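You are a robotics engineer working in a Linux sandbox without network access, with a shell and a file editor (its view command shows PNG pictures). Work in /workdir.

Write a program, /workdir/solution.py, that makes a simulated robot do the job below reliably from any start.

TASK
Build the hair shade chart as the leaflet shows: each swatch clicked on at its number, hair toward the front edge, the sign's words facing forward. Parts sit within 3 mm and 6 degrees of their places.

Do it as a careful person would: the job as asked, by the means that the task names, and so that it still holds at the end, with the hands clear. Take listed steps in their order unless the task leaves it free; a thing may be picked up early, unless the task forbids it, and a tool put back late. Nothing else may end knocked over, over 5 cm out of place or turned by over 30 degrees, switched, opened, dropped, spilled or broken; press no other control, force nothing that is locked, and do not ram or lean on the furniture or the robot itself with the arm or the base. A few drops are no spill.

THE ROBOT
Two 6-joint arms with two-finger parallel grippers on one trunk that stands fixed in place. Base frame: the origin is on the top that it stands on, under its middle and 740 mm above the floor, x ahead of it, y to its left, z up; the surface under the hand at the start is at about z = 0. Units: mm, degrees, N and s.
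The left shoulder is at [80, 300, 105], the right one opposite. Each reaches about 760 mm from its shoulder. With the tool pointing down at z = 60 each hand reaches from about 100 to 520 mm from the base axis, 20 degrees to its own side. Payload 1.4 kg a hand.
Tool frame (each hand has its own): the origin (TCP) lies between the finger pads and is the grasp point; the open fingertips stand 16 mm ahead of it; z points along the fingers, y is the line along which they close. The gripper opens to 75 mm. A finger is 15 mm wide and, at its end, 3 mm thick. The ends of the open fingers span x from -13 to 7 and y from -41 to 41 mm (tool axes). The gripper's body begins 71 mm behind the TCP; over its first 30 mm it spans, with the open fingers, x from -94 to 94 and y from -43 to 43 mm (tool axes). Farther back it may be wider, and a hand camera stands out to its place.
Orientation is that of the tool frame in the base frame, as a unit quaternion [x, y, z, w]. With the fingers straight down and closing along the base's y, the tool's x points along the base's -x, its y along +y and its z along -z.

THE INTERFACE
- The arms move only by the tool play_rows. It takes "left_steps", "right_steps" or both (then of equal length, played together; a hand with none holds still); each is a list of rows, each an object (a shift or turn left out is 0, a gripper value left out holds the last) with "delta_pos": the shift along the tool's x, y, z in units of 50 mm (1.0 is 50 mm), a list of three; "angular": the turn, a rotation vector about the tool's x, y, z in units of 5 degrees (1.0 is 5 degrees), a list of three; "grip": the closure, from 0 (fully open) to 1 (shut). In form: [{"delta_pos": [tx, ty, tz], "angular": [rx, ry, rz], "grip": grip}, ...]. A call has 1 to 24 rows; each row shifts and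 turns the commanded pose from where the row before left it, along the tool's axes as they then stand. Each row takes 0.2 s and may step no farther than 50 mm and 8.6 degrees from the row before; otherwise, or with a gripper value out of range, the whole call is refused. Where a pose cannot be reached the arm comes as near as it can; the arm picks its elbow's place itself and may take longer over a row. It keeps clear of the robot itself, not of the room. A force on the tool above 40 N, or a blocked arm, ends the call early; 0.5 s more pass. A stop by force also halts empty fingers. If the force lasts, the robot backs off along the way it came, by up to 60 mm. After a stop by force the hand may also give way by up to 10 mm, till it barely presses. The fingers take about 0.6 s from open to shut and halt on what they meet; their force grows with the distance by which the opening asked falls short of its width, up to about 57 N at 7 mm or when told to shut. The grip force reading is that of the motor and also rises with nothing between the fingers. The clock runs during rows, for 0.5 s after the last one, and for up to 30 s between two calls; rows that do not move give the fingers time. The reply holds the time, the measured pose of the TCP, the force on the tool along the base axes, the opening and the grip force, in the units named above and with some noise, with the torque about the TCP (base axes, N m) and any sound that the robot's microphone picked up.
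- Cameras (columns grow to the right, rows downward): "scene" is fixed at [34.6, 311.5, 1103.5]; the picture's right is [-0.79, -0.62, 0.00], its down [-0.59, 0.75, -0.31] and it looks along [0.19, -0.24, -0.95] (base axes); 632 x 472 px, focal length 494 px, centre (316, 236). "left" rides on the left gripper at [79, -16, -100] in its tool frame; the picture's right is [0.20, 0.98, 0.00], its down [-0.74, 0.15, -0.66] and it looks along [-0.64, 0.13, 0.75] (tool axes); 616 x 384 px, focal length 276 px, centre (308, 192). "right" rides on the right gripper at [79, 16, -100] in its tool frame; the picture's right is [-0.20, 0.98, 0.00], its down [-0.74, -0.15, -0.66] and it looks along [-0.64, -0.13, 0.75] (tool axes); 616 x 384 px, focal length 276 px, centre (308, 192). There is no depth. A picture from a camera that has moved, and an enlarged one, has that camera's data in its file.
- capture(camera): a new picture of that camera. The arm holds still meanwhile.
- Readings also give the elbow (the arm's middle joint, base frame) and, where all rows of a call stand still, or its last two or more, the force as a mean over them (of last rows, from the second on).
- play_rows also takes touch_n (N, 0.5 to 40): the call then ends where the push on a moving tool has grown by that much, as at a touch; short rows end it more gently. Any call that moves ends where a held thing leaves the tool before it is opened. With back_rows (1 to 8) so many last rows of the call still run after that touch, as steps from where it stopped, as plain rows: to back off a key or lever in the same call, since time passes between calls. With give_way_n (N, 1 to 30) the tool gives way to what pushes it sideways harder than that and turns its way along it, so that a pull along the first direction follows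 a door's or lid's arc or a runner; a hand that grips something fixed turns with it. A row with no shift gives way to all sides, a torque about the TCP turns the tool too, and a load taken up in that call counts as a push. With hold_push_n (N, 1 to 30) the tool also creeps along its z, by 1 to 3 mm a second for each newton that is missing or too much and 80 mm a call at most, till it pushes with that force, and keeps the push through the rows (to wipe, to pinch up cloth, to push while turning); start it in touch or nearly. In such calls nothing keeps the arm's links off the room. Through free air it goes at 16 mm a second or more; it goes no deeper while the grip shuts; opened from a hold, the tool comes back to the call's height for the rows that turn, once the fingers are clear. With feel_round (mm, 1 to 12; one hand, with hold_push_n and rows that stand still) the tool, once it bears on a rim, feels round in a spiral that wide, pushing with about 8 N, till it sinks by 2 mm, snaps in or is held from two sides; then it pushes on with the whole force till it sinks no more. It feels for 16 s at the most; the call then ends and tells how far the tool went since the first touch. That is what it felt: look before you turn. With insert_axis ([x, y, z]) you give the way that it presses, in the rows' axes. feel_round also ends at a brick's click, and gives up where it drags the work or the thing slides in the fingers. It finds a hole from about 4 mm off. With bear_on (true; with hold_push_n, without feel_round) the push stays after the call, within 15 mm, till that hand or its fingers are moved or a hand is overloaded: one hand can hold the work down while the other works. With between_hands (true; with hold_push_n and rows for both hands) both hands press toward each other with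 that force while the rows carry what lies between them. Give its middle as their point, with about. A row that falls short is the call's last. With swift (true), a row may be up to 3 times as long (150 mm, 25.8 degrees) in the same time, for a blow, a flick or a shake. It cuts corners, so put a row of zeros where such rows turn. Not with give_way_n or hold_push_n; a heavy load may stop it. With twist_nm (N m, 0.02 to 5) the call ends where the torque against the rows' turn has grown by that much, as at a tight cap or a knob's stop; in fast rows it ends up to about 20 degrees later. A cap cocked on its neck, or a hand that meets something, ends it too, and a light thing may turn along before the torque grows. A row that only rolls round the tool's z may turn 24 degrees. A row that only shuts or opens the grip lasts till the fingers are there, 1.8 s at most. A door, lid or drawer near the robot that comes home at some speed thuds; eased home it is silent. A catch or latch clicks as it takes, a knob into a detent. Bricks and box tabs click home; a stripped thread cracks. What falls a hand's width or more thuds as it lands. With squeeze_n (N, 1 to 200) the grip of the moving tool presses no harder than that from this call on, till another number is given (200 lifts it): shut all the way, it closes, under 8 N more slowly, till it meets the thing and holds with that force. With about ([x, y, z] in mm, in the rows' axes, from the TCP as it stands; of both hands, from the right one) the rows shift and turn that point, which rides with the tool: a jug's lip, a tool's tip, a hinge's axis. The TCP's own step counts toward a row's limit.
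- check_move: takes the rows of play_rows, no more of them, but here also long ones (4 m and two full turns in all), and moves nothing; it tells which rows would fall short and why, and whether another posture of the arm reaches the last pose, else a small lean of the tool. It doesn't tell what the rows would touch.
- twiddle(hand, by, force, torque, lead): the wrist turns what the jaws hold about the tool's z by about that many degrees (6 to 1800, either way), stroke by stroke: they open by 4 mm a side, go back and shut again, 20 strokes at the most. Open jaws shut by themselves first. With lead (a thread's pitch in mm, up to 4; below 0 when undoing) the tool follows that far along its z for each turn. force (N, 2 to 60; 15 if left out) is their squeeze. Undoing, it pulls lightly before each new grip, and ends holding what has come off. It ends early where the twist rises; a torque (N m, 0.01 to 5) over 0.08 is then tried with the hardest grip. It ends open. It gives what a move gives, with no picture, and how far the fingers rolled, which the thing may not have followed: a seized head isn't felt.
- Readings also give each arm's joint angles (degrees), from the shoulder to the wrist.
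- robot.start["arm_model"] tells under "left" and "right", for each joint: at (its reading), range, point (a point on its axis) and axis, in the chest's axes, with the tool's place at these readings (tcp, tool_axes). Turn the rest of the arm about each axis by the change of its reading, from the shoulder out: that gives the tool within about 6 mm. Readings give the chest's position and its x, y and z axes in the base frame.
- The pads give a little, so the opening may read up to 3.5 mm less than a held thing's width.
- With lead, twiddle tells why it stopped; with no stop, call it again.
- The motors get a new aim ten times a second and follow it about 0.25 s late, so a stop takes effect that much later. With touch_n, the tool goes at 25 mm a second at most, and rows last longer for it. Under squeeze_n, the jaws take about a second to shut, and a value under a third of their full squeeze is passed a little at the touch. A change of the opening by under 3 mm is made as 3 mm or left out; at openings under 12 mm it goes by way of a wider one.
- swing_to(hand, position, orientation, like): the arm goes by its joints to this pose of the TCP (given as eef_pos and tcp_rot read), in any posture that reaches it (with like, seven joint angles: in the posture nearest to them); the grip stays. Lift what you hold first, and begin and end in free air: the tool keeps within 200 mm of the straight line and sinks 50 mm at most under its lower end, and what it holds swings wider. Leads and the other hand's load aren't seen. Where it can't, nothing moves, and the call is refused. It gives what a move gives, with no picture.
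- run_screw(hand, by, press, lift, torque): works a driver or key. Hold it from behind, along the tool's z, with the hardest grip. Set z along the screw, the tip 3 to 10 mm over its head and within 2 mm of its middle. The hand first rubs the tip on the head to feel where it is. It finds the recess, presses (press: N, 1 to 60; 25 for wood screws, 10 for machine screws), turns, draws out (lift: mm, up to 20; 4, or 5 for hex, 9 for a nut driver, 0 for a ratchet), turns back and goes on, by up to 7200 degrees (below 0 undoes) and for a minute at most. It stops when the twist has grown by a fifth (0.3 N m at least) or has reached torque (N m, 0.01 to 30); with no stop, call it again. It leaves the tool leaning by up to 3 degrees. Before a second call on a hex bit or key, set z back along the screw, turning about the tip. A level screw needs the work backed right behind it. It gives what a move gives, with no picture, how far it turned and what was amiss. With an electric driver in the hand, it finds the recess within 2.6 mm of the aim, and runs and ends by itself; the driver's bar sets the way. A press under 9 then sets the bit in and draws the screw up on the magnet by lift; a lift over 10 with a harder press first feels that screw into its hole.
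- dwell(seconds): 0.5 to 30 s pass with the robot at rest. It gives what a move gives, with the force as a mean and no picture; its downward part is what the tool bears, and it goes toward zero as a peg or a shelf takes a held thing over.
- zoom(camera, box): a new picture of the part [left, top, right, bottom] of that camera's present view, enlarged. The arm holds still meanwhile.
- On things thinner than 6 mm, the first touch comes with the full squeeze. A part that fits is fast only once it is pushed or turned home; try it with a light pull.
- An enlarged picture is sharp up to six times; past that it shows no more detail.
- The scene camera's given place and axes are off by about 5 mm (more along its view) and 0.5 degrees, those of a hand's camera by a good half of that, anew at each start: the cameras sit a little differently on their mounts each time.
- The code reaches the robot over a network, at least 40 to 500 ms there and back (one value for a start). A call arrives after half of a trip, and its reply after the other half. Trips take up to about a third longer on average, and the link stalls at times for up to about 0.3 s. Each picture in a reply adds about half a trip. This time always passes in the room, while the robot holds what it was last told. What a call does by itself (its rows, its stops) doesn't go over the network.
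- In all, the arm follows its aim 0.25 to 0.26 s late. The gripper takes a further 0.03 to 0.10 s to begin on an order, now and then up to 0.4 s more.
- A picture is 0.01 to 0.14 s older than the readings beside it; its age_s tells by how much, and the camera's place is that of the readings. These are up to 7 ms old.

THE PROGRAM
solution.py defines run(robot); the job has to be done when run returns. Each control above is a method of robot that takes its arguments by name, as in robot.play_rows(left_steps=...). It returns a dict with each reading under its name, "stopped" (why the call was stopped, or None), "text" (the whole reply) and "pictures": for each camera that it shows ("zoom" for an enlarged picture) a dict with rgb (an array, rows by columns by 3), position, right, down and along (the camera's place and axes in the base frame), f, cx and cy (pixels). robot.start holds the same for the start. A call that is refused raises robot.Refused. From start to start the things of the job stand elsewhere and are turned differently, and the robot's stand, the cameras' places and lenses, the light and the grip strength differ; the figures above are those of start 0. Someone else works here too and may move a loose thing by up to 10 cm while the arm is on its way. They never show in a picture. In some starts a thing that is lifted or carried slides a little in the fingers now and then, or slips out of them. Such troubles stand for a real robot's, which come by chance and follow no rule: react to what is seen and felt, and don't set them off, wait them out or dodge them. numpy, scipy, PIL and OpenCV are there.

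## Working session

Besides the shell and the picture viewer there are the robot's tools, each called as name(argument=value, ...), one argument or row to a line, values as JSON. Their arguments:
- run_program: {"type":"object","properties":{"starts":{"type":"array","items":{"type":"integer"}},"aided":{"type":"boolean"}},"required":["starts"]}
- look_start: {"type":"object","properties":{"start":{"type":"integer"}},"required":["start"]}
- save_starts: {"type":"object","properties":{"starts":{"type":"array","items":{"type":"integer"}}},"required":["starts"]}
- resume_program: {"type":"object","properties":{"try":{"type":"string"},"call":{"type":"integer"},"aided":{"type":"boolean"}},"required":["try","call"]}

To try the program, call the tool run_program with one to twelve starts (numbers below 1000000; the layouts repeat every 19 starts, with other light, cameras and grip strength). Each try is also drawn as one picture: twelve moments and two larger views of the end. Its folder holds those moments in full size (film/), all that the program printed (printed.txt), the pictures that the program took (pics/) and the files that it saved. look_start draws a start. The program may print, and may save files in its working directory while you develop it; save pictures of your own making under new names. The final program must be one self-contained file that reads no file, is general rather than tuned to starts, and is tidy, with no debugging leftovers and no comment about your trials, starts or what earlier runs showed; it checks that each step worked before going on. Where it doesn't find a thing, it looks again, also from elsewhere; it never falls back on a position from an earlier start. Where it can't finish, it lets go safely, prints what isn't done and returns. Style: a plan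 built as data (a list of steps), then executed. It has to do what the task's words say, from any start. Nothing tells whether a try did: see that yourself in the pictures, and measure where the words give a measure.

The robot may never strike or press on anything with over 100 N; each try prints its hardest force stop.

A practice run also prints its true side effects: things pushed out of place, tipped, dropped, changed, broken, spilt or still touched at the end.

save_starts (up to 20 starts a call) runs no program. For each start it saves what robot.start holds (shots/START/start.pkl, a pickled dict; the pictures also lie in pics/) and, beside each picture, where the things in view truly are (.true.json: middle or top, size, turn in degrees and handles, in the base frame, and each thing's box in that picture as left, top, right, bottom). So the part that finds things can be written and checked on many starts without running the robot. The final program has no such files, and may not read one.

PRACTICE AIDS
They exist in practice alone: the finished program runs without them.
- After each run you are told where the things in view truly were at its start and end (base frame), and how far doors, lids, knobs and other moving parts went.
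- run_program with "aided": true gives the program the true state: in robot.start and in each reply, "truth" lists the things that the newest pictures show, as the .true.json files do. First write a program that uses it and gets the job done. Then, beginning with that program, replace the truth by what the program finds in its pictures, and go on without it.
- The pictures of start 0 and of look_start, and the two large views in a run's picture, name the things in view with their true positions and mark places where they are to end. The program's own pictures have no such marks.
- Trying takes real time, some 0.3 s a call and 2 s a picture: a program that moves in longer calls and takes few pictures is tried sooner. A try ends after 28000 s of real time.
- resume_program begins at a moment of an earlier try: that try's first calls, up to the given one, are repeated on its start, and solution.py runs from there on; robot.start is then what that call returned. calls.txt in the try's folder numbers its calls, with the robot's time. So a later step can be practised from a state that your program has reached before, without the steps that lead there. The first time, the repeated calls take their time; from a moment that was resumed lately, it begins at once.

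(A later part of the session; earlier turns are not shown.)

```bash
cd /workdir && cat src/i_job.py
```

```text
# ---------------------------------------------------------------- the job

LOOKOUTS = np.array([(50, 25, 75, 70, 100, -50), (45, 5, 100, 62, 90, 30), (30, -10, 75, 80, 90, 90),
                     (0, -25, 90, 80, 90, 90), (-15, 5, 60, 80, 90, 90)], float)
PRESS_FORCES, SETBACK_EFFORT = (24, 33), 3


class Builder:
    def __init__(self, robot, parts):
        self.link, self.world = Link(robot), World(parts)
        self.arms = [Arm(self.link, hand) for hand in ("left", "right")]
        self.eyes = Eyes(self.link, self.arms, self.world)
        self.stale = self.upset = False

    # Moving about

    def sweep(self, arm, goal, width=None):
        """Moves an arm to some joint angles, over whatever is in the way."""
        arm.anchor()
        arm.fix = np.eye(4)
        corners = route(arm, goal, self.world.relief(arm.held), width or arm.width)
        arm.play([*arm.paced(corners, 0.7 if arm.held else 1), goal], width)

    def clear_away(self, but=None):
        for arm in self.arms:
            if arm is not but and arm.q[0] > REST[0] + 5:
                self.sweep(arm, REST)

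    def travel(self, arm, T, width=None):
        self.clear_away(but=arm)
        arm.fix = np.eye(4)
        self.sweep(arm, arm.angles(T), width)

    # Looking

    def survey(self):
        """Swings both arms out of the scene camera's sight and finds everything."""
        aside = np.r_[-90, REST[1:]]
        for arm in self.arms:
            self.sweep(arm, aside)
            arm.play(arm.paced([self.eyes.hideout(arm)], 1))
        try:
            self.eyes.survey()
        finally:
            for arm in self.arms:
                arm.play(arm.paced([aside, REST], 1))
                arm.anchored = None
        self.stale = False

    def look_around(self, wanted):
        """Looks from the hands, from one lookout after the other, for as long as more is wanted."""
        for arm, q in itertools.product(reversed(self.arms), LOOKOUTS):
            if wanted():
                self.clear_away(but=arm)
                self.sweep(arm, q, 75)
                view = self.eyes.look(arm)
                snap("cal", view, self.world.shapes())  #D
                if view.placed:
                    self.eyes.review(view)
                if view.placed and self.world.doubtful() and view.T[2, 3] > 300:
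                    self.eyes.find_doubtful(arm.view(zoom=1.875), around(view.T[:3, 3], 340))

    def get_ready(self):
        """Finds everything. Looking from all lookouts also teaches where the hands truly are."""
        self.survey()
        self.look_around(lambda: True)
        self.look_around(self.world.doubtful)
        for arm in self.arms:
            arm.heed_stops()
        sign = self.world.parts[-1]
        if sign.T is not None:
            self.world.holder = [(HOLDER, shift(z=-sign.T[2, 3]) @ sign.T)]

    def sight(self, arm, held_up=False):
        """Where the held part is over the chart, by a fresh picture."""
        view = self.eyes.look(arm, at_chart=True)
        if not view.placed:
            raise Setback("the chart is not where it was")
        self.eyes.in_hand(view, arm, held_up)

    # Handling a part

    def approach(self, thing, move):
        """Hovers over a thing and tells whether it lies as the move expects."""
        expected, tool = thing.T, thing.T @ move.grip
        self.travel(move.arm, shift(z=headroom(thing, thing.T, tool)) @ tool, max(move.width + 13, 45))
        self.eyes.examine(self.eyes.look(move.arm), thing)
        return max(gap(expected, thing.T)) < 8

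    def close_on(self, thing, move):
        """Shuts the fingers on a thing, which comes square between them."""
        arm = move.arm
        arm.grip(0)
        note("  width", arm.width)  #D
        if not max(move.width - 5.5, 1.5) < arm.width < move.width + 2:
            raise Setback("the fingers missed it")
        hold, pinch, axis = inv(arm.tool) @ thing.T, app(move.grip, PINCH), np.abs(move.grip[:3, 1]).argmax()
        squared = rotv(np.cross(hold[:3, axis] * np.sign(hold[1, axis]), (0, 1, 0))) @ hold[:3, :3]
        arm.hold = arm.first_hold = pose(squared, app(hold, pinch) * (1, 0, 1) - squared @ pinch)
        arm.held, arm.taken_at = thing, thing.refuge(move.width)
        thing.clicked = False
        spy(arm, "grip")  #D

    def pick(self, thing, move):
        """Takes a thing and lifts it. For the edges of a flat one, the fingertips go right down."""
        arm, T, relief = move.arm, thing.T @ move.grip, self.world.relief(thing)
        T[2, 3] += max(0, 3.2 - relief.clearance(app(T, finger_points(move.width + 2)), 0))
        arm.settle(shift(z=headroom(thing, thing.T, T) - 10) @ T, T, width=move.width + 13)
        if gap(arm.tool, T)[0] > 2:
            arm.settle(T)
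        if move.width == EDGE_TO_EDGE:
            arm.play(arm.shaken(arm.angles(shift(z=-5.5) @ T))[2:])
        self.close_on(thing, move)
        lifted = shift(z=np.clip(8 - relief.clearance(app(thing.T, thing.shape.corners), 0), HOVER, 65)) @ arm.tool
        arm.play(arm.straight([lifted, shift(-thing.berth * move.final) @ lifted], 0.25))

    def let_go(self, arm, rest=None):
        """Opens the fingers with the arm relaxed, and lifts them clear. The part comes to lie as high and level as its rest."""
        thing, rise = arm.held, HOVER
        if thing:
            thing.T, arm.held = arm.tool @ arm.hold, None
            if rest is not None:
                thing.T = pose(rest[:3, :3], np.r_[thing.T[:2, 3], rest[2, 3]])
            rise = headroom(thing, thing.T, arm.tool)
        arm.play([arm.q] * 3, min(arm.width + 13, 75))
        arm.glide(shift(z=rise) @ arm.tool)

    def put_down(self, thing, move):
        arm = move.arm
        self.travel(arm, shift(z=20) @ move.target @ inv(arm.hold))
        self.eyes.in_hand(self.eyes.look(arm), arm)
        arm.play(arm.straight([shift(z=z) @ move.target @ inv(arm.hold) for z in (12, -2)], 0.2))
        self.let_go(arm, move.target)

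    def pass_on(self, thing, move):
        """Holds a thing out for the other hand, which takes it on to its seat. Whichever hand ends up empty draws back."""
        giver, taker, grip = move.arm, move.then.arm, move.then.grip
        self.travel(giver, move.target @ inv(giver.hold))
        self.eyes.in_hand(self.eyes.look(giver), giver)
        thing.T = giver.tool @ giver.hold
        self.sweep(taker, taker.angles(thing.T @ grip @ shift(z=-STAND_OFF)), 35)
        try:
            for z in (-35, 0):
                self.eyes.examine(self.eyes.look(taker), thing)
                taker.settle(thing.T @ grip @ shift(z=z - 25), thing.T @ grip @ shift(z=z))
            self.close_on(thing, move.then)
            giver.held = None
        finally:
            empty, width = (taker, 35) if giver.held else (giver, 75)
            empty.anchor()
            empty.play([empty.q] * 3, width)
            empty.glide(empty.tool @ shift(z=-45))
        self.insert(thing, move.then)

    def aim(self, arm, entry, start):
        """Brings the held part to the start of its way in."""
        lifted, tool = shift(z=max(0, -arm.misses(entry.probes, start)[:, 2].min())) @ arm.tool, start @ inv(arm.hold)
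        arm.settle(lifted, shift(-entry.in_front) @ tool, tool)
        self.sight(arm, held_up=arm.misses(entry.probes, start)[:, 2].min() > 4)
        for _ in range(4):
            miss, tool = arm.misses(entry.probes, start), start @ inv(arm.hold)
            note("  aim", miss)  #D
            if miss[:, 2].min() > 4:
                arm.glide(shift(-entry.in_front, 0, 3) @ arm.tool)
                arm.glide(shift(-entry.in_front) @ tool)
            elif (np.abs(miss[:, :2]) < entry.within).all():
                break
            arm.settle(tool)

    def lead(self, arm, entry, way):
        """Leads the held part through some poses, and tells how far above its seat it ends."""
        way = way @ inv(arm.hold)
        arm.play([*arm.straight(way, entry.speed), *arm.shaken(arm.angles(way[-1]))[2:]])
        note("  DOWN", arm.misses(entry.probes, self.world.seat(arm.held)), arm.reading("wrist_force"))  #D
        return arm.misses(entry.probes, self.world.seat(arm.held))[:, 2].max()

    def enter(self, arm, entry):
        """Leads the held part along its way in, again and again till it has gone in."""
        for nudge in entry.nudges:
            base = self.world.base.T @ shift(*nudge)
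            self.aim(arm, entry, base @ entry.start)
            if all(self.lead(arm, entry, base @ way) < height for way, height in entry.legs):
                return
        raise Setback("it does not go in")

    def insert(self, thing, move):
        arm = move.arm
        self.travel(arm, self.world.way_in(thing)[0] @ inv(arm.hold))
        self.sight(arm)
        self.enter(arm, thing.entry)
        self.let_go(arm)
        thing.T = move.target
        self.eyes.examine(self.eyes.look(arm, at_chart=True), thing)
        note("  RESULT", thing.name, to_twist(inv(move.target) @ thing.T))  #D

    def press_home(self, thing, move):
        """Presses on a swatch's clip with the shut fingertips till it is heard to click."""
        arm, R = move.arm, (self.world.seat(thing) @ move.grip)[:3, :3]
        tip, top = np.array([1 - np.clip(30 * R[2, 0], -3, 3), 0, 16]), app(self.world.seat(thing), (0, 0, thing.shape.hi[2]))
        above, touching, clear = (pose(R, top + (0, 0, z) - R @ tip) for z in (5, -2.5, 18))
        for force in PRESS_FORCES:
            arm.settle(above, width=0)
            pressing = arm.angles(touching) + np.outer([0.15, 0.4, 0.7, 0.92, 1, 1, 0.7, 0.35, 0.1], arm.push(np.array([0, 0, -force]), top))
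            arm.play([*arm.straight([touching], 0.1), *pressing, *map(arm.angles, (touching, above, clear))])
            note("  pressed", force, thing.clicked)  #D
            if thing.clicked:
                return

    def take_back(self, arm):
        """Returns what a hand still holds to where it was taken. Tried for a second time, it leaves that undone."""
        thing, origin, arm.taken_at = arm.held, arm.taken_at, None
        arm.grip(0)
        if arm.width < 1.5:
            arm.held = None
            thing.lose()
        elif origin is not None:
            arm.glide(shift(z=max(0, 95 - app(arm.tool @ arm.hold, thing.shape.corners)[:, 2].min())) @ arm.tool)
            self.travel(arm, shift(z=HOVER) @ origin @ inv(arm.hold))
            self.eyes.look(arm)
            arm.glide(origin @ inv(arm.hold), 0.15)
            self.let_go(arm, origin)

    def recover(self):
        """After a setback, brings both hands into free air and empty."""
        for arm in self.arms if self.upset else ():
            arm.anchor()
            if arm.held:
                self.take_back(arm)
            if arm.held or self.world.relief().clearance(app(arm.tool, finger_points(arm.width)), 10) < 5:
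                self.let_go(arm)
        self.upset = False

    def take_stock(self):
        self.recover()
        if self.stale:
            self.survey()

    # Following the plan

    def choose_move(self, thing):
        checkpoint(self, thing.name)  #D
        if thing.T is None or thing.blunders:
            self.look_around(lambda: thing.evidence < 0)
        if thing.T is None:
            raise Setback("it is not to be seen")
        move = clearing_move(self.world, self.arms, thing) or onward_move(self.world, self.arms, thing)
        if move is None:
            raise Setback("no hand can take it")
        note(" move", move.arm.hand, round(move.cost, 2), move.final, "ASIDE " + move.thing.name if move.thing is not thing else "", move.target[:3, 3], round(yaw_of(move.target)), round(tilt_of(move.target)), "grip", move.grip[:3, 2], app(move.grip, PINCH))  #D
        return move

    def make(self, thing, move):
        if not self.approach(thing, move):
            return
        if not self.world.in_place(thing) or thing.stuck and not thing.clicked:
            self.pick(thing, move)
            (self.insert if move.final else self.pass_on if move.then else self.put_down)(thing, move)
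        if self.world.in_place(thing):
            if thing.clicks and not thing.clicked:
                self.press_home(thing, move)
            thing.T, thing.stuck = self.world.seat(thing), thing.clicks and not thing.clicked
            thing.seated = not thing.stuck

    def advance(self, thing):
        """Takes a part one move nearer to its seat. Till it is through, the move counts as one that went wrong."""
        move = self.choose_move(thing)
        self.link.work = move.thing
        move.thing.blunders.append(move)
        self.make(move.thing, move)
        move.thing.blunders.pop()

    def attempt(self, action, *arguments):
        try:
            action(*arguments)
            return True
        except Setback as trouble:
            print("Setback:", trouble)
            note("SETBACK", trouble)  #D
            self.upset = self.stale = True
            return False

    def carry_out(self, plan, patience):
        """Always works on the plan's first part that isn't in its seat. After each step or setback, everything is looked over."""
        while any(self.attempt(self.take_stock) for _ in range(3)):
            due = [(step, part) for step in plan for part in step.parts
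                   if not part.seated and part.effort < patience and all(need.seated for need in step.needs)]
            if not due:
                return
            step, part = due[0]
            part.effort += 1 if self.attempt(self.advance, part) else SETBACK_EFFORT
            self.stale |= all(part.seated for part in step.parts)

    def finish(self):
        """Leaves both hands empty and clear."""
        for action in (self.recover, self.recover, self.clear_away):
            self.attempt(action)


Step = collections.namedtuple("Step", "parts needs")


def make_plan():
    """The leaflet's steps in their order: the parts to fit, and those that must be in place for it."""
    strips, posts = {row: Strip(row) for row in CHART}, [Post("left post", 1), Post("right post", -1)]
    return [Step(list(strips.values()), needs=[]),
            *(Step([Swatch(row, column) for column in range(len(COLUMNS))], needs=[strips[row]]) for row in CHART),
            Step(posts, needs=[]),
            Step([Sign("sign")], needs=posts)]


def run(robot):
    plan = make_plan()
    builder = Builder(robot, [part for step in plan for part in step.parts])
    builder.plan = plan  #D
    if any(builder.attempt(builder.get_ready) for _ in range(2)):
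        for patience in (13, 28):
            builder.carry_out(plan, patience)
    builder.finish()
    undone = [part.name for part in builder.world.loose()]
    print("Not done: " + ", ".join(undone) if undone else "The shade chart is built.")
    checkpoint(builder, "end")  #D
```

```bash
cd /workdir && cat src/a_geom.py src/b_shapes.py src/c_view.py
```

```text
import base64
import collections
import contextlib
import copy
import functools
import itertools
import zlib

import cv2
import numpy as np
from scipy.optimize import linprog
from scipy.spatial.transform import Rotation

# ---------------------------------------------------------------- rigid motions (mm, degrees)


def spin(axis, deg):
    """Rotation matrix about a unit axis, or a stack of them for many angles."""
    (x, y, z), a = axis, np.radians(deg)[..., None, None]
    K = np.array([[0, -z, y], [z, 0, -x], [-y, x, 0]])
    return np.eye(3) + np.sin(a) * K + (1 - np.cos(a)) * (K @ K)


Rx, Ry, Rz = (functools.partial(spin, axis) for axis in np.eye(3))


def rotv(v):
    """Rotation matrix of a rotation vector in radians."""
    return spin(unit(v), np.degrees(norm(v)))


def logr(R):
    return Rotation.from_matrix(R[:3, :3]).as_rotvec()


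def pose(R=None, p=(0, 0, 0)):
    T = np.eye(4)
    if R is not None:
        T[:3, :3] = R
    T[:3, 3] = p
    return T


def shift(x=0.0, y=0.0, z=0.0):
    return pose(None, (x, y, z))


def inv(T):
    return np.linalg.inv(T)


def app(T, P):
    """Points moved by a pose, or by each of a stack of poses."""
    return np.asarray(P, float) @ np.swapaxes(T[..., :3, :3], -1, -2) + (T[:3, 3] if T.ndim == 2 else T[..., None, :3, 3])


def norm(v):
    return np.linalg.norm(v, axis=-1)


def unit(v):
    return v / np.maximum(np.linalg.norm(v, axis=-1, keepdims=True), 1e-9)


def gap(A, B):
    """Distance and angle between two poses."""
    return norm(A[:3, 3] - B[:3, 3]), np.degrees(norm(logr(inv(A) @ B)))


def from_twist(x):
    """Pose of six numbers: a shift and a rotation vector in degrees."""
    return pose(rotv(np.radians(x[3:])), x[:3])


def to_twist(T):
    return np.r_[T[:3, 3], np.degrees(logr(T))]


def between(A, B, s):
    return pose(A[:3, :3] @ rotv(s * logr(inv(A) @ B)), A[:3, 3] + s * (B[:3, 3] - A[:3, 3]))


def turned_about(point, R):
    return pose(R, point - R @ point)


def grid(*axes):
    return np.stack(np.meshgrid(*axes, indexing="ij"), -1).reshape(-1, len(axes)).astype(float)


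DOWN = np.diag([-1.0, 1.0, -1.0])


# ---------------------------------------------------------------- shapes of the parts
# A part's frame has x toward the chart's back, y to its left and z up from its underside.


class Shape:
    """Boxes (x0, x1, y0, y1, z0, z1) and level circles (x, y, z, r), with points on their edges.

    Lines are (points, the way they face). Soft boxes hide and obstruct like the others but have no edges to look for.
    A tube runs along x through oval sections (x, half width, half height, z). It is less exact than the rest:
    an edge's direction is longer than 1 by the millimetres that the edge may be off.
    """

    def __init__(self, boxes, circles=(), soft=(), lines=(), tube=(), step=3.0, bevel=0.6):
        self.boxes = np.array(list(boxes) + list(soft), float).reshape(-1, 3, 2)
        self.lo, self.hi = self.boxes[:, :, 0].min(0), self.boxes[:, :, 1].max(0)
        self.corners = grid(*np.c_[self.lo, self.hi])
        eye, rows = np.eye(3), []
        for box in self.boxes[:len(boxes)]:
            for a, i, j in itertools.product(range(3), range(2), range(2)):
                b, c = (a + 1) % 3, (a + 2) % 3
                lo, hi = box[a, 0] + 1.2, box[a, 1] - 1.2
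                count = max(1, round(min((hi - lo) / step, 9 * np.sqrt(abs(hi - lo)) / step)))
                for s in lo + (hi - lo) * (np.arange(count) + 0.5) / count:
                    point = s * eye[a] + box[b, i] * eye[b] + box[c, j] * eye[c]
                    n1, n2 = (2 * i - 1) * eye[b], (2 * j - 1) * eye[c]
                    full = [self.holds(point + 0.2 * d, len(boxes)) for d in (n1 - n2, n2 - n1, n1 + n2)]
                    if not any(full):
                        rows.append(np.r_[point - bevel * (n1 + n2), eye[a], n1, n2, bevel])
                    elif full[2] and full[0] != full[1]:
                        rows.append(np.r_[point, eye[a], -n1 if full[0] else n1, -n2 if full[1] else n2, 0])
        for x, y, z, r in circles:
            for a in np.linspace(0, 2 * np.pi, max(12, round(6 * r / step)), endpoint=False):
                c, s = np.cos(a), np.sin(a)
                rows.append(np.r_[x + r * c, y + r * s, z, -s, c, 0, eye[2], eye[2], 0])
        for points, facing in lines:
            points = np.array(points, float)
            way = np.r_[0, np.cumsum(norm(np.diff(points, axis=0)))]
            for s in np.arange(step / 2, way[-1], step):
                a, b = (np.array([np.interp(s + d, way, axis) for axis in points.T]) for d in (-0.3, 0.3))
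                rows.append(np.r_[(a + b) / 2, unit(b - a), facing, facing, 0])
        self.skin = np.zeros((0, 1, 9))
        if tube:
            stations, *sizes = np.transpose(tube)
            x, a = np.meshgrid(np.arange(stations[0], stations[-1], 1.6 * step), np.radians(np.arange(0, 360, 6)), indexing="ij")
            wide, high, z = (np.interp(x, stations, size) for size in sizes)
            P = np.stack([x, wide * np.cos(a), z + high * np.sin(a)], -1)
            along, across = np.gradient(P, axis=(0, 1))
            self.skin = np.concatenate([P, 2.4 * unit(along), np.cross(along, across)], -1)
            rows += [np.r_[stations[0] - 1, y, z[0, 0] + high[0, 0] / 2, 2.4 * eye[1], eye[2], -eye[0], 0] for y in np.arange(-4, 4.1, 1)]
        self.edges = np.array(rows).reshape(-1, 13)

    def holds(self, point, count):
        boxes = self.boxes[:count]
        return bool(((point > boxes[:, :, 0]) & (point < boxes[:, :, 1])).all(1).any())

    def outline(self, eye):
        """The edges that face an eye, in the shape's frame: points, directions, and points just clear of them."""
        P, D, N1, N2, r = np.split(self.edges, [3, 6, 9, 12], axis=1)
        ray = unit(eye - P)
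        f1, f2 = (ray * N1).sum(1), (ray * N2).sum(1)
        mid, side = unit(N1 + N2), unit(np.cross(ray, D))
        side *= np.sign((side * mid).sum(1))[:, None]
        crease = np.minimum(f1, f2) > 0
        P = P + r * np.where(crease[:, None], mid, side)
        seen = np.where(crease, np.minimum(f1, f2) > 0.08, np.maximum(f1, f2) > 0)
        slant = ((eye - self.skin[..., :3]) * self.skin[..., 6:]).sum(-1)
        rim = self.skin[slant * np.roll(slant, 1, 1) < 0]
        rim[:, 6:] = rim[:, :3] + 18 * unit(eye - rim[:, :3])
        return np.hsplit(np.vstack([np.c_[P, D, P + 0.9 * mid][seen], rim]), 3)

    def hides(self, eye, P, grow=0.0):
        """Which points lie behind or within the shape, seen from an eye."""
        d = eye - P
        d = 1 / np.where(np.abs(d) < 1e-9, 1e-9, d)[:, None]
        a = (self.boxes[:, :, 0] - grow - P[:, None]) * d
        b = (self.boxes[:, :, 1] + grow - P[:, None]) * d
        near, far = np.minimum(a, b).max(2), np.maximum(a, b).min(2)
        return ((near < far) & (far > 0) & (near < 1)).any(1)

    def distance(self, P):
        """Signed distance of points to the shape."""
        d = np.maximum(self.boxes[:, :, 0] - P[:, None], P[:, None] - self.boxes[:, :, 1])
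        return (norm(np.maximum(d, 0)) + np.minimum(d.max(2), 0)).min(1)


def block(x, y, dx, dy, z0, z1):
    return (x - dx / 2, x + dx / 2, y - dy / 2, y + dy / 2, z0, z1)


def frame_of(x, y, dx, dy, wall, z0, z1):
    """The four walls of a rectangular rim."""
    return ([block(x + s * (dx - wall) / 2, y, wall, dy, z0, z1) for s in (-1, 1)]
            + [block(x, y + s * (dy - wall) / 2, dx - 2 * wall, wall, z0, z1) for s in (-1, 1)])


# ---------------------------------------------------------------- pictures and edge fitting


def tones(rgb):
    """Lightness and two colour differences, on a log scale."""
    return np.log(rgb + 0.08) @ np.float32([[1 / 3, 1, 0], [1 / 3, -1, -1], [1 / 3, 0, 1]])


class View:
    """One picture with its camera's pose T and a mask of what the robot itself covers."""

    BINS = 8

    def __init__(self, pic):
        self.rgb = np.ascontiguousarray(pic["rgb"], np.uint8)
        self.f, self.c = float(pic["f"]), np.array([pic["cx"], pic["cy"]], float) - 0.5
        U, _, V = np.linalg.svd(np.c_[pic["right"], pic["down"], pic["along"]])
        self.T = pose(U @ V, pic["position"])
        self.size = np.array(self.rgb.shape[1::-1])
        self.covered = np.zeros(self.rgb.shape[:2], np.uint8)
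        self.soft = cv2.GaussianBlur(self.rgb.astype(np.float32), (0, 0), 0.7)
        bright = self.soft[::4, ::4].reshape(-1, 3)
        bright = bright[(bright.min(1) > 0.8 * bright.max(1)) & (bright.min(1) > 60) & (bright.max(1) < 250)]
        cast = np.median(bright / bright.mean(1, keepdims=True), 0) if len(bright) else np.ones(3)
        self.white = (cast * np.clip(np.percentile(self.soft[::4, ::4].min(2), 97), 180, 245)).astype(np.float32)
        self._edge_maps, self._likeness = None, {}

    def around(self, P, border=40):
        """The part of this view that shows some points."""
        uv = self.project(P)
        u0, v0 = np.clip(uv.min(0) - border, 0, self.size - 20).astype(int)
        u1, v1 = np.clip(uv.max(0) + border, (u0 + 20, v0 + 20), self.size).astype(int)
        part = copy.copy(self)
        part.rgb, part.soft, part.covered = (a[v0:v1, u0:u1].copy() for a in (self.rgb, self.soft, self.covered))
        part.c, part.size = self.c - (u0, v0), np.array([u1 - u0, v1 - v0])
        part._edge_maps, part._likeness = None, {}
        return part

    def without(self, parts, grow=0):
        """This view with some (shape, pose) pairs masked."""
        rest = copy.copy(self)
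        rest.covered = self.covered.copy()
        for shape, T in parts:
            for box in shape.boxes:
                rest.cover(app(T, grid(*box)), grow)
        return rest

    def project(self, P):
        Q = app(inv(self.T), P)
        return Q[..., :2] / np.maximum(Q[..., 2:], 5) * self.f + self.c

    def onto(self, uv, z):
        """Where pixels meet the level plane at height z."""
        uv = (np.asarray(uv, float) - self.c) / self.f
        d = np.concatenate([uv, np.ones_like(uv[..., :1])], -1) @ self.T[:3, :3].T
        return self.T[:3, 3] + d * (z - self.T[2, 3]) / d[..., 2:]

    def shows(self, uv, border=3):
        inside = ((uv > border) & (uv < self.size - 1 - border)).all(-1)
        ij = np.clip(np.rint(uv), 0, self.size - 1).astype(int)
        return inside & (self.covered[ij[..., 1], ij[..., 0]] == 0)

    def cover(self, P, grow=3):
        """Masks the convex hull of some points."""
        if app(inv(self.T), P)[:, 2].max() > 0:
            hull = cv2.convexHull(np.clip(self.project(P), -2e4, 2e4).astype(np.int32))
            cv2.fillConvexPoly(self.covered, hull, 1)
            cv2.polylines(self.covered, [hull], True, 1, max(1, int(2 * grow)))

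    def colours(self, uv, image=None):
        image = self.soft if image is None else image
        flat = np.clip(uv, -1e4, 1e4).astype(np.float32).reshape(-1, 2)
        count = len(flat)
        flat = np.resize(flat, (count // 1000 + 1, 1000, 2))
        out = cv2.remap(image, flat, None, cv2.INTER_LINEAR, borderMode=cv2.BORDER_REPLICATE)
        return out.reshape((-1,) + image.shape[2:])[:count].reshape(uv.shape[:-1] + image.shape[2:])

    def likeness(self, colour, scale):
        """How much each pixel looks like a colour, from 0 to 255. The scale is in pixels a millimetre.

        The colour of a small thing counts for less where it fills a wide area.
        """
        if colour not in self._likeness:
            pattern = {INK: self.inkiness, PAPER: self.paleness}.get(colour)
            like = pattern(scale) if pattern else cv2.GaussianBlur(self.tint(colour), (0, 0), 1.2 * scale)
            if colour not in (INK, PAPER, GOLD, WHITE, SLATE, GREEN):
                like *= np.minimum(1, 1.15 - cv2.blur(like, (int(70 * scale) + 1,) * 2))
            self._likeness[colour] = np.uint8(255 * like)
        return self._likeness[colour]

    def inkiness(self, scale):
        """How much fine dark print on a light ground there is round each pixel."""
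        grey = (self.soft / self.white).max(2)
        stroke, patch = (cv2.getStructuringElement(cv2.MORPH_ELLIPSE, (2 * int(r * scale) + 3,) * 2) for r in (1.8, 5.5))
        paper = cv2.morphologyEx(grey, cv2.MORPH_CLOSE, stroke)
        broad = cv2.morphologyEx(paper, cv2.MORPH_OPEN, patch) > 0.6
        return np.minimum(1, 12 * cv2.GaussianBlur(np.maximum(paper - grey - 0.03, 0) * broad, (0, 0), 2.5 * scale))

    def paleness(self, scale):
        """How much each pixel belongs to a light patch of a few fingers' width."""
        patch, ground = (cv2.morphologyEx(self.soft.min(2), cv2.MORPH_OPEN, np.ones((2 * int(r * scale) + 1,) * 2)) for r in (6, 38))
        return np.clip(0.2 + (patch - ground) / 20, 0, 1) * self.tint(WHITE)

    def tint(self, colour):
        """How near each pixel is to a colour. Gold mirrors its surroundings, so only its hue counts."""
        if "tones" not in self._likeness:
            self._likeness["tones"] = tones(self.soft / self.white)
        seen = self._likeness["tones"]
        if colour == GOLD:
            red, yellow = seen[..., 1], -seen[..., 2]
            return np.clip((yellow - 0.05 - 1.3 * np.abs(red - 0.25 * yellow + 0.03)) / 0.13, 0, 1)
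        light, a, b = tones(np.float32(colour))
        strength, hue = np.hypot(a, b), np.degrees(np.arctan2(b, a))
        spread = (0.3 + 0.15 * min(strength, 1), 0.06 + 0.36 * strength, 0.05 + 0.15 * strength)
        miss = (seen - np.float32([light, a, b])) @ np.float32(Rx(hue) / spread)
        return 1 / (1 + np.einsum("ijk,ijk->ij", miss, miss) / 6) ** 3

    def faces(self, T, points, normal):
        """How well (0 to 1) some points on a face of a part can be seen."""
        slant = unit(app(inv(T), self.T[:3, 3]) - points.mean(0)) @ normal
        return np.clip(4 * slant - 0.4, 0, 1) * self.shows(self.project(app(T, points))).mean()

    def reads(self, T, points, normal, darkness):
        """How well a face shows a print."""
        uv, weight = self.project(app(T, points)), self.faces(T, points, normal)
        seen = self.shows(uv)
        if weight < 0.2:
            return 0.0
        grey, darkness = self.colours(uv[seen]).mean(1), darkness[seen]
        return weight * (unit(grey.mean() - grey) @ unit(darkness - darkness.mean()) - 0.3)

    def is_blank(self, T, points, normal):
        """How even a face is, from -1 to 1."""
        uv, weight = self.project(app(T, points)), self.faces(T, points, normal)
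        return 0.0 if weight < 0.2 else weight * max(-1, 1 - 12 * np.log(self.colours(uv[self.shows(uv)]) + 15).std(0).max())

    def contrast(self, T, points, normal, aside):
        """How well some points of a face stand out from those on both sides of them."""
        mid, left, right = (np.log(self.colours(self.project(app(T, points + s * np.array(aside)))) + 15) for s in (0, 1, -1))
        step = np.median(np.minimum(norm(mid - left), norm(mid - right)) - 0.5 * norm(left - right))
        return self.faces(T, points, normal) * (np.clip(step / 0.5, 0, 1) - 0.3)

    def edge_maps(self):
        """For each direction, every pixel's distance to the nearest edge of that direction, in quarter pixels."""
        if self._edge_maps is None:
            image = 12 * np.sqrt(cv2.GaussianBlur(self.soft, (0, 0), 0.9) + 12)
            gx, gy = cv2.Sobel(image, cv2.CV_32F, 1, 0), cv2.Sobel(image, cv2.CV_32F, 0, 1)
            best = (gx ** 2 + gy ** 2).argmax(2)[..., None]
            gx, gy = (np.take_along_axis(g, best, 2)[..., 0] for g in (gx, gy))
            thin = cv2.Canny((8 * gx).astype(np.int16), (8 * gy).astype(np.int16), 90, 170, L2gradient=True) > 0
            angle = np.arctan2(gy, gx) / np.pi * self.BINS
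            half = self.BINS / 2
            blank = (np.uint8(~(thin & (np.abs((angle - k + half) % self.BINS - half) < 1.1))) for k in range(self.BINS))
            self._edge_maps = np.stack([cv2.convertScaleAbs(cv2.distanceTransform(b, cv2.DIST_L2, 3), alpha=4) for b in blank])
        return self._edge_maps

    def edge_gaps(self, uv, normal):
        """How far each pixel is from an edge that runs across its normal."""
        bins = np.rint(np.arctan2(normal[..., 1], normal[..., 0]) / np.pi * self.BINS).astype(int) % self.BINS
        ij = np.clip(np.rint(uv), 0, self.size - 1).astype(int)
        return self.edge_maps()[bins, ij[..., 1], ij[..., 0]] / 4

    def outline(self, parts, blockers=()):
        """Edge points and directions of (shape, pose) pairs that nothing hides."""
        eye, found = self.T[:3, 3], []
        for shape, T in parts:
            P, D, Q = shape.outline(app(inv(T), eye))
            found.append(np.c_[app(T, P), D @ T[:3, :3].T, app(T, Q)])
        E = np.vstack(found)
        E = E[(np.abs(self.project(E[:, :3]) - self.size / 2) < self.size / 2 + 60).all(1)]
        for group, grow in ((parts, 0.0), (blockers, 1.5)):
            for shape, T in group:
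                E = E[~shape.hides(app(inv(T), eye), app(inv(T), E[:, 6:]), grow)]
        return E[:, :3], E[:, 3:6]

    def normals(self, P, D):
        uv = self.project(P)
        along = unit(self.project(P + 0.1 * D) - uv)
        return uv, along[..., ::-1] * [-1, 1]

    def crossings(self, uv, normal, reach):
        """Offsets and strengths (0 to 1) of the edges met along each point's normal."""
        steps = np.arange(-reach - 2, reach + 3.0)
        along = normal[:, ::-1] * [1, -1]
        at = (uv[:, None, None] + steps[:, None, None] * normal[:, None, None]
              + np.array([-1.5, 0, 1.5])[:, None] * along[:, None, None])
        profile = self.colours(at).mean(2)
        slope = norm(profile[:, 2:] - profile[:, :-2])
        a, b, c = slope[:, :-2], slope[:, 1:-1], slope[:, 2:]
        peak = (b > a) & (b >= c)
        offset = steps[2:-2] + np.where(peak, 0.5 * (a - c) / np.minimum(a - 2 * b + c, -1e-6), 0)
        level = b ** 2 / (profile[:, 2:-2].mean(2) + 12)
        return offset, peak * (level > 0.25) * level / (level + 1.5)


class Fit:
    """How far some parts must be moved (a world motion) to lie on the edges of the pictures."""

    def __init__(self, move, twist, score, count, cov):
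        self.move, self.twist, self.score, self.count, self.cov = move, twist, score, count, cov


def refine(views, outlines, frame, sigma, twist, widths=(4.0, 2.5, 1.5, 1.0, 0.8)):
    """Draws outlines onto edges. The twist is taken in the frame and held near zero by sigma."""
    prior, back = np.diag(1 / np.maximum(sigma, 1e-3) ** 2), inv(frame)
    twist, H, hits, count = np.array(twist, float), prior, 0.0, 0
    for width in widths:
        move, rows = frame @ from_twist(twist) @ back, []
        centre = app(move, frame[:3, 3])
        for view, (P, D) in zip(views, outlines):
            P = app(move, P)
            uv, normal = view.normals(P, D @ move[:3, :3].T)
            ok = view.shows(uv)
            if ok.sum() < 4:
                continue
            P, uv, normal = P[ok], uv[ok], normal[ok]
            Q = app(inv(view.T), P)
            pull = np.c_[normal, -(normal * Q[:, :2]).sum(1) / Q[:, 2]] * view.f / Q[:, 2:] @ view.T[:3, :3].T
            J = np.c_[pull @ frame[:3, :3], np.radians(np.cross(P - centre, pull) @ frame[:3, :3])]
            rows.append((J, np.maximum(width, (norm(D[ok]) - 1) * view.f / Q[:, 2]), *view.crossings(uv, normal, int(2.5 * width + 2))))
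        if not rows:
            return Fit(np.eye(4), np.zeros(6), 0.0, 0, np.linalg.inv(prior))
        J, slack, offset, strength = (np.concatenate(column) for column in zip(*rows))
        step, index = np.zeros(6), np.arange(len(J))
        for _ in range(4):
            miss = offset - (J @ step)[:, None]
            weight = strength * np.exp(-0.5 * (miss / slack[:, None]) ** 2)
            pick = weight.argmax(1)
            w = weight[index, pick] / (1.5 * slack) ** 2
            H = J.T @ (J * w[:, None]) + prior
            step = np.linalg.solve(H, J.T @ (w * offset[index, pick]) - prior @ twist)
        twist += step
        hits, count = weight[index, pick].sum(), len(J)
    return Fit(frame @ from_twist(twist) @ back, twist, hits / max(count, 1), count, np.linalg.inv(H))


def fit(views, parts, frame, sigma, blockers=(), tries=1500, keep=6):
    """Searches the motions that sigma allows for the one that best lays the parts on the edges."""
    sigma, back = np.array(sigma, float), inv(frame)
    outlines = [view.outline(parts, blockers) for view in views]
    rng = np.random.default_rng(0)
    probes = []
    for view, (P, D) in zip(views, outlines):
        uv, normal = view.normals(P, D)
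        some = rng.permutation(np.flatnonzero(view.shows(uv)))[:160]
        probes.append((view, app(back, P[some]), normal[some]))

    def rate(twists, width):
        turns = Rotation.from_rotvec(twists[:, 3:], degrees=True).as_matrix()
        total = np.zeros(len(twists))
        for view, P, normal in probes:
            uv = view.project(app(frame, P @ turns.transpose(0, 2, 1) + twists[:, None, :3]))
            total += np.where(view.shows(uv), np.maximum(0, 1 - view.edge_gaps(uv, normal) / width), 0.2).sum(1)
        return total

    seeds = [np.zeros(6)]
    if tries:
        twists = rng.normal(size=(tries, 6)) * sigma
        marks = np.concatenate([rate(some, 10) for some in np.array_split(twists, tries // 2000 + 1)])
        twists = twists[np.argsort(-marks)[:3 * keep]]
        for spread, width in ((0.4, 8), (0.25, 6), (0.15, 4)):
            brood = twists[:, None] + spread * sigma * rng.normal(size=(len(twists), 30, 6))
            brood[:, 0] = twists
            marks = rate(brood.reshape(-1, 6), width).reshape(len(twists), -1)
            twists = brood[np.arange(len(twists)), marks.argmax(1)][np.argsort(-marks.max(1))]
        seeds += list(twists[:keep])
    fits = [refine(views, outlines, frame, sigma, seed) for seed in seeds]
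    most = max(f.count for f in fits)
    best = max(fits, key=lambda f: (f.score * f.count + 0.25 * (most - f.count)) / max(most, 1)
               - 0.002 * ((f.twist / np.maximum(sigma, 1e-3)) ** 2).sum())
    moved = [(shape, best.move @ T) for shape, T in parts]
    outlines = [(app(inv(best.move), P), D @ best.move[:3, :3])
                for P, D in (view.outline(moved, blockers) for view in views)]
    return refine(views, outlines, frame, sigma, best.twist, (2.0, 1.2, 0.8, 0.8))


def stitch(whole, tiles, scale):
    """Joins enlarged pictures of one camera into a single large one, in the tones of the whole picture."""
    height, width = (int(n * scale) for n in whole["rgb"].shape[:2])
    coarse = cv2.resize(np.asarray(whole["rgb"], np.uint8), (width, height), interpolation=cv2.INTER_CUBIC)
    out = dict(whole, rgb=coarse.copy(), f=whole["f"] * scale, cx=whole["cx"] * scale, cy=whole["cy"] * scale)
    for pic in tiles:
        k = out["f"] / pic["f"]
        M = np.array([[k, 0, out["cx"] - 0.5 - k * (pic["cx"] - 3.5)], [0, k, out["cy"] - 0.5 - k * (pic["cy"] - 3.5)]])
        rgb = np.asarray(pic["rgb"], np.uint8)[3:-3, 3:-3]
        same = cv2.warpAffine(coarse, M, rgb.shape[1::-1], flags=cv2.WARP_INVERSE_MAP, borderMode=cv2.BORDER_REPLICATE)
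        wanted, found = (cv2.blur(cv2.blur(np.float32(image), (81, 81)), (81, 81)) + 1 for image in (same, rgb))
        cv2.warpAffine(np.uint8(np.clip(rgb * wanted / found, 0, 255)), M, (width, height), out["rgb"], borderMode=cv2.BORDER_TRANSPARENT)
    return out
```

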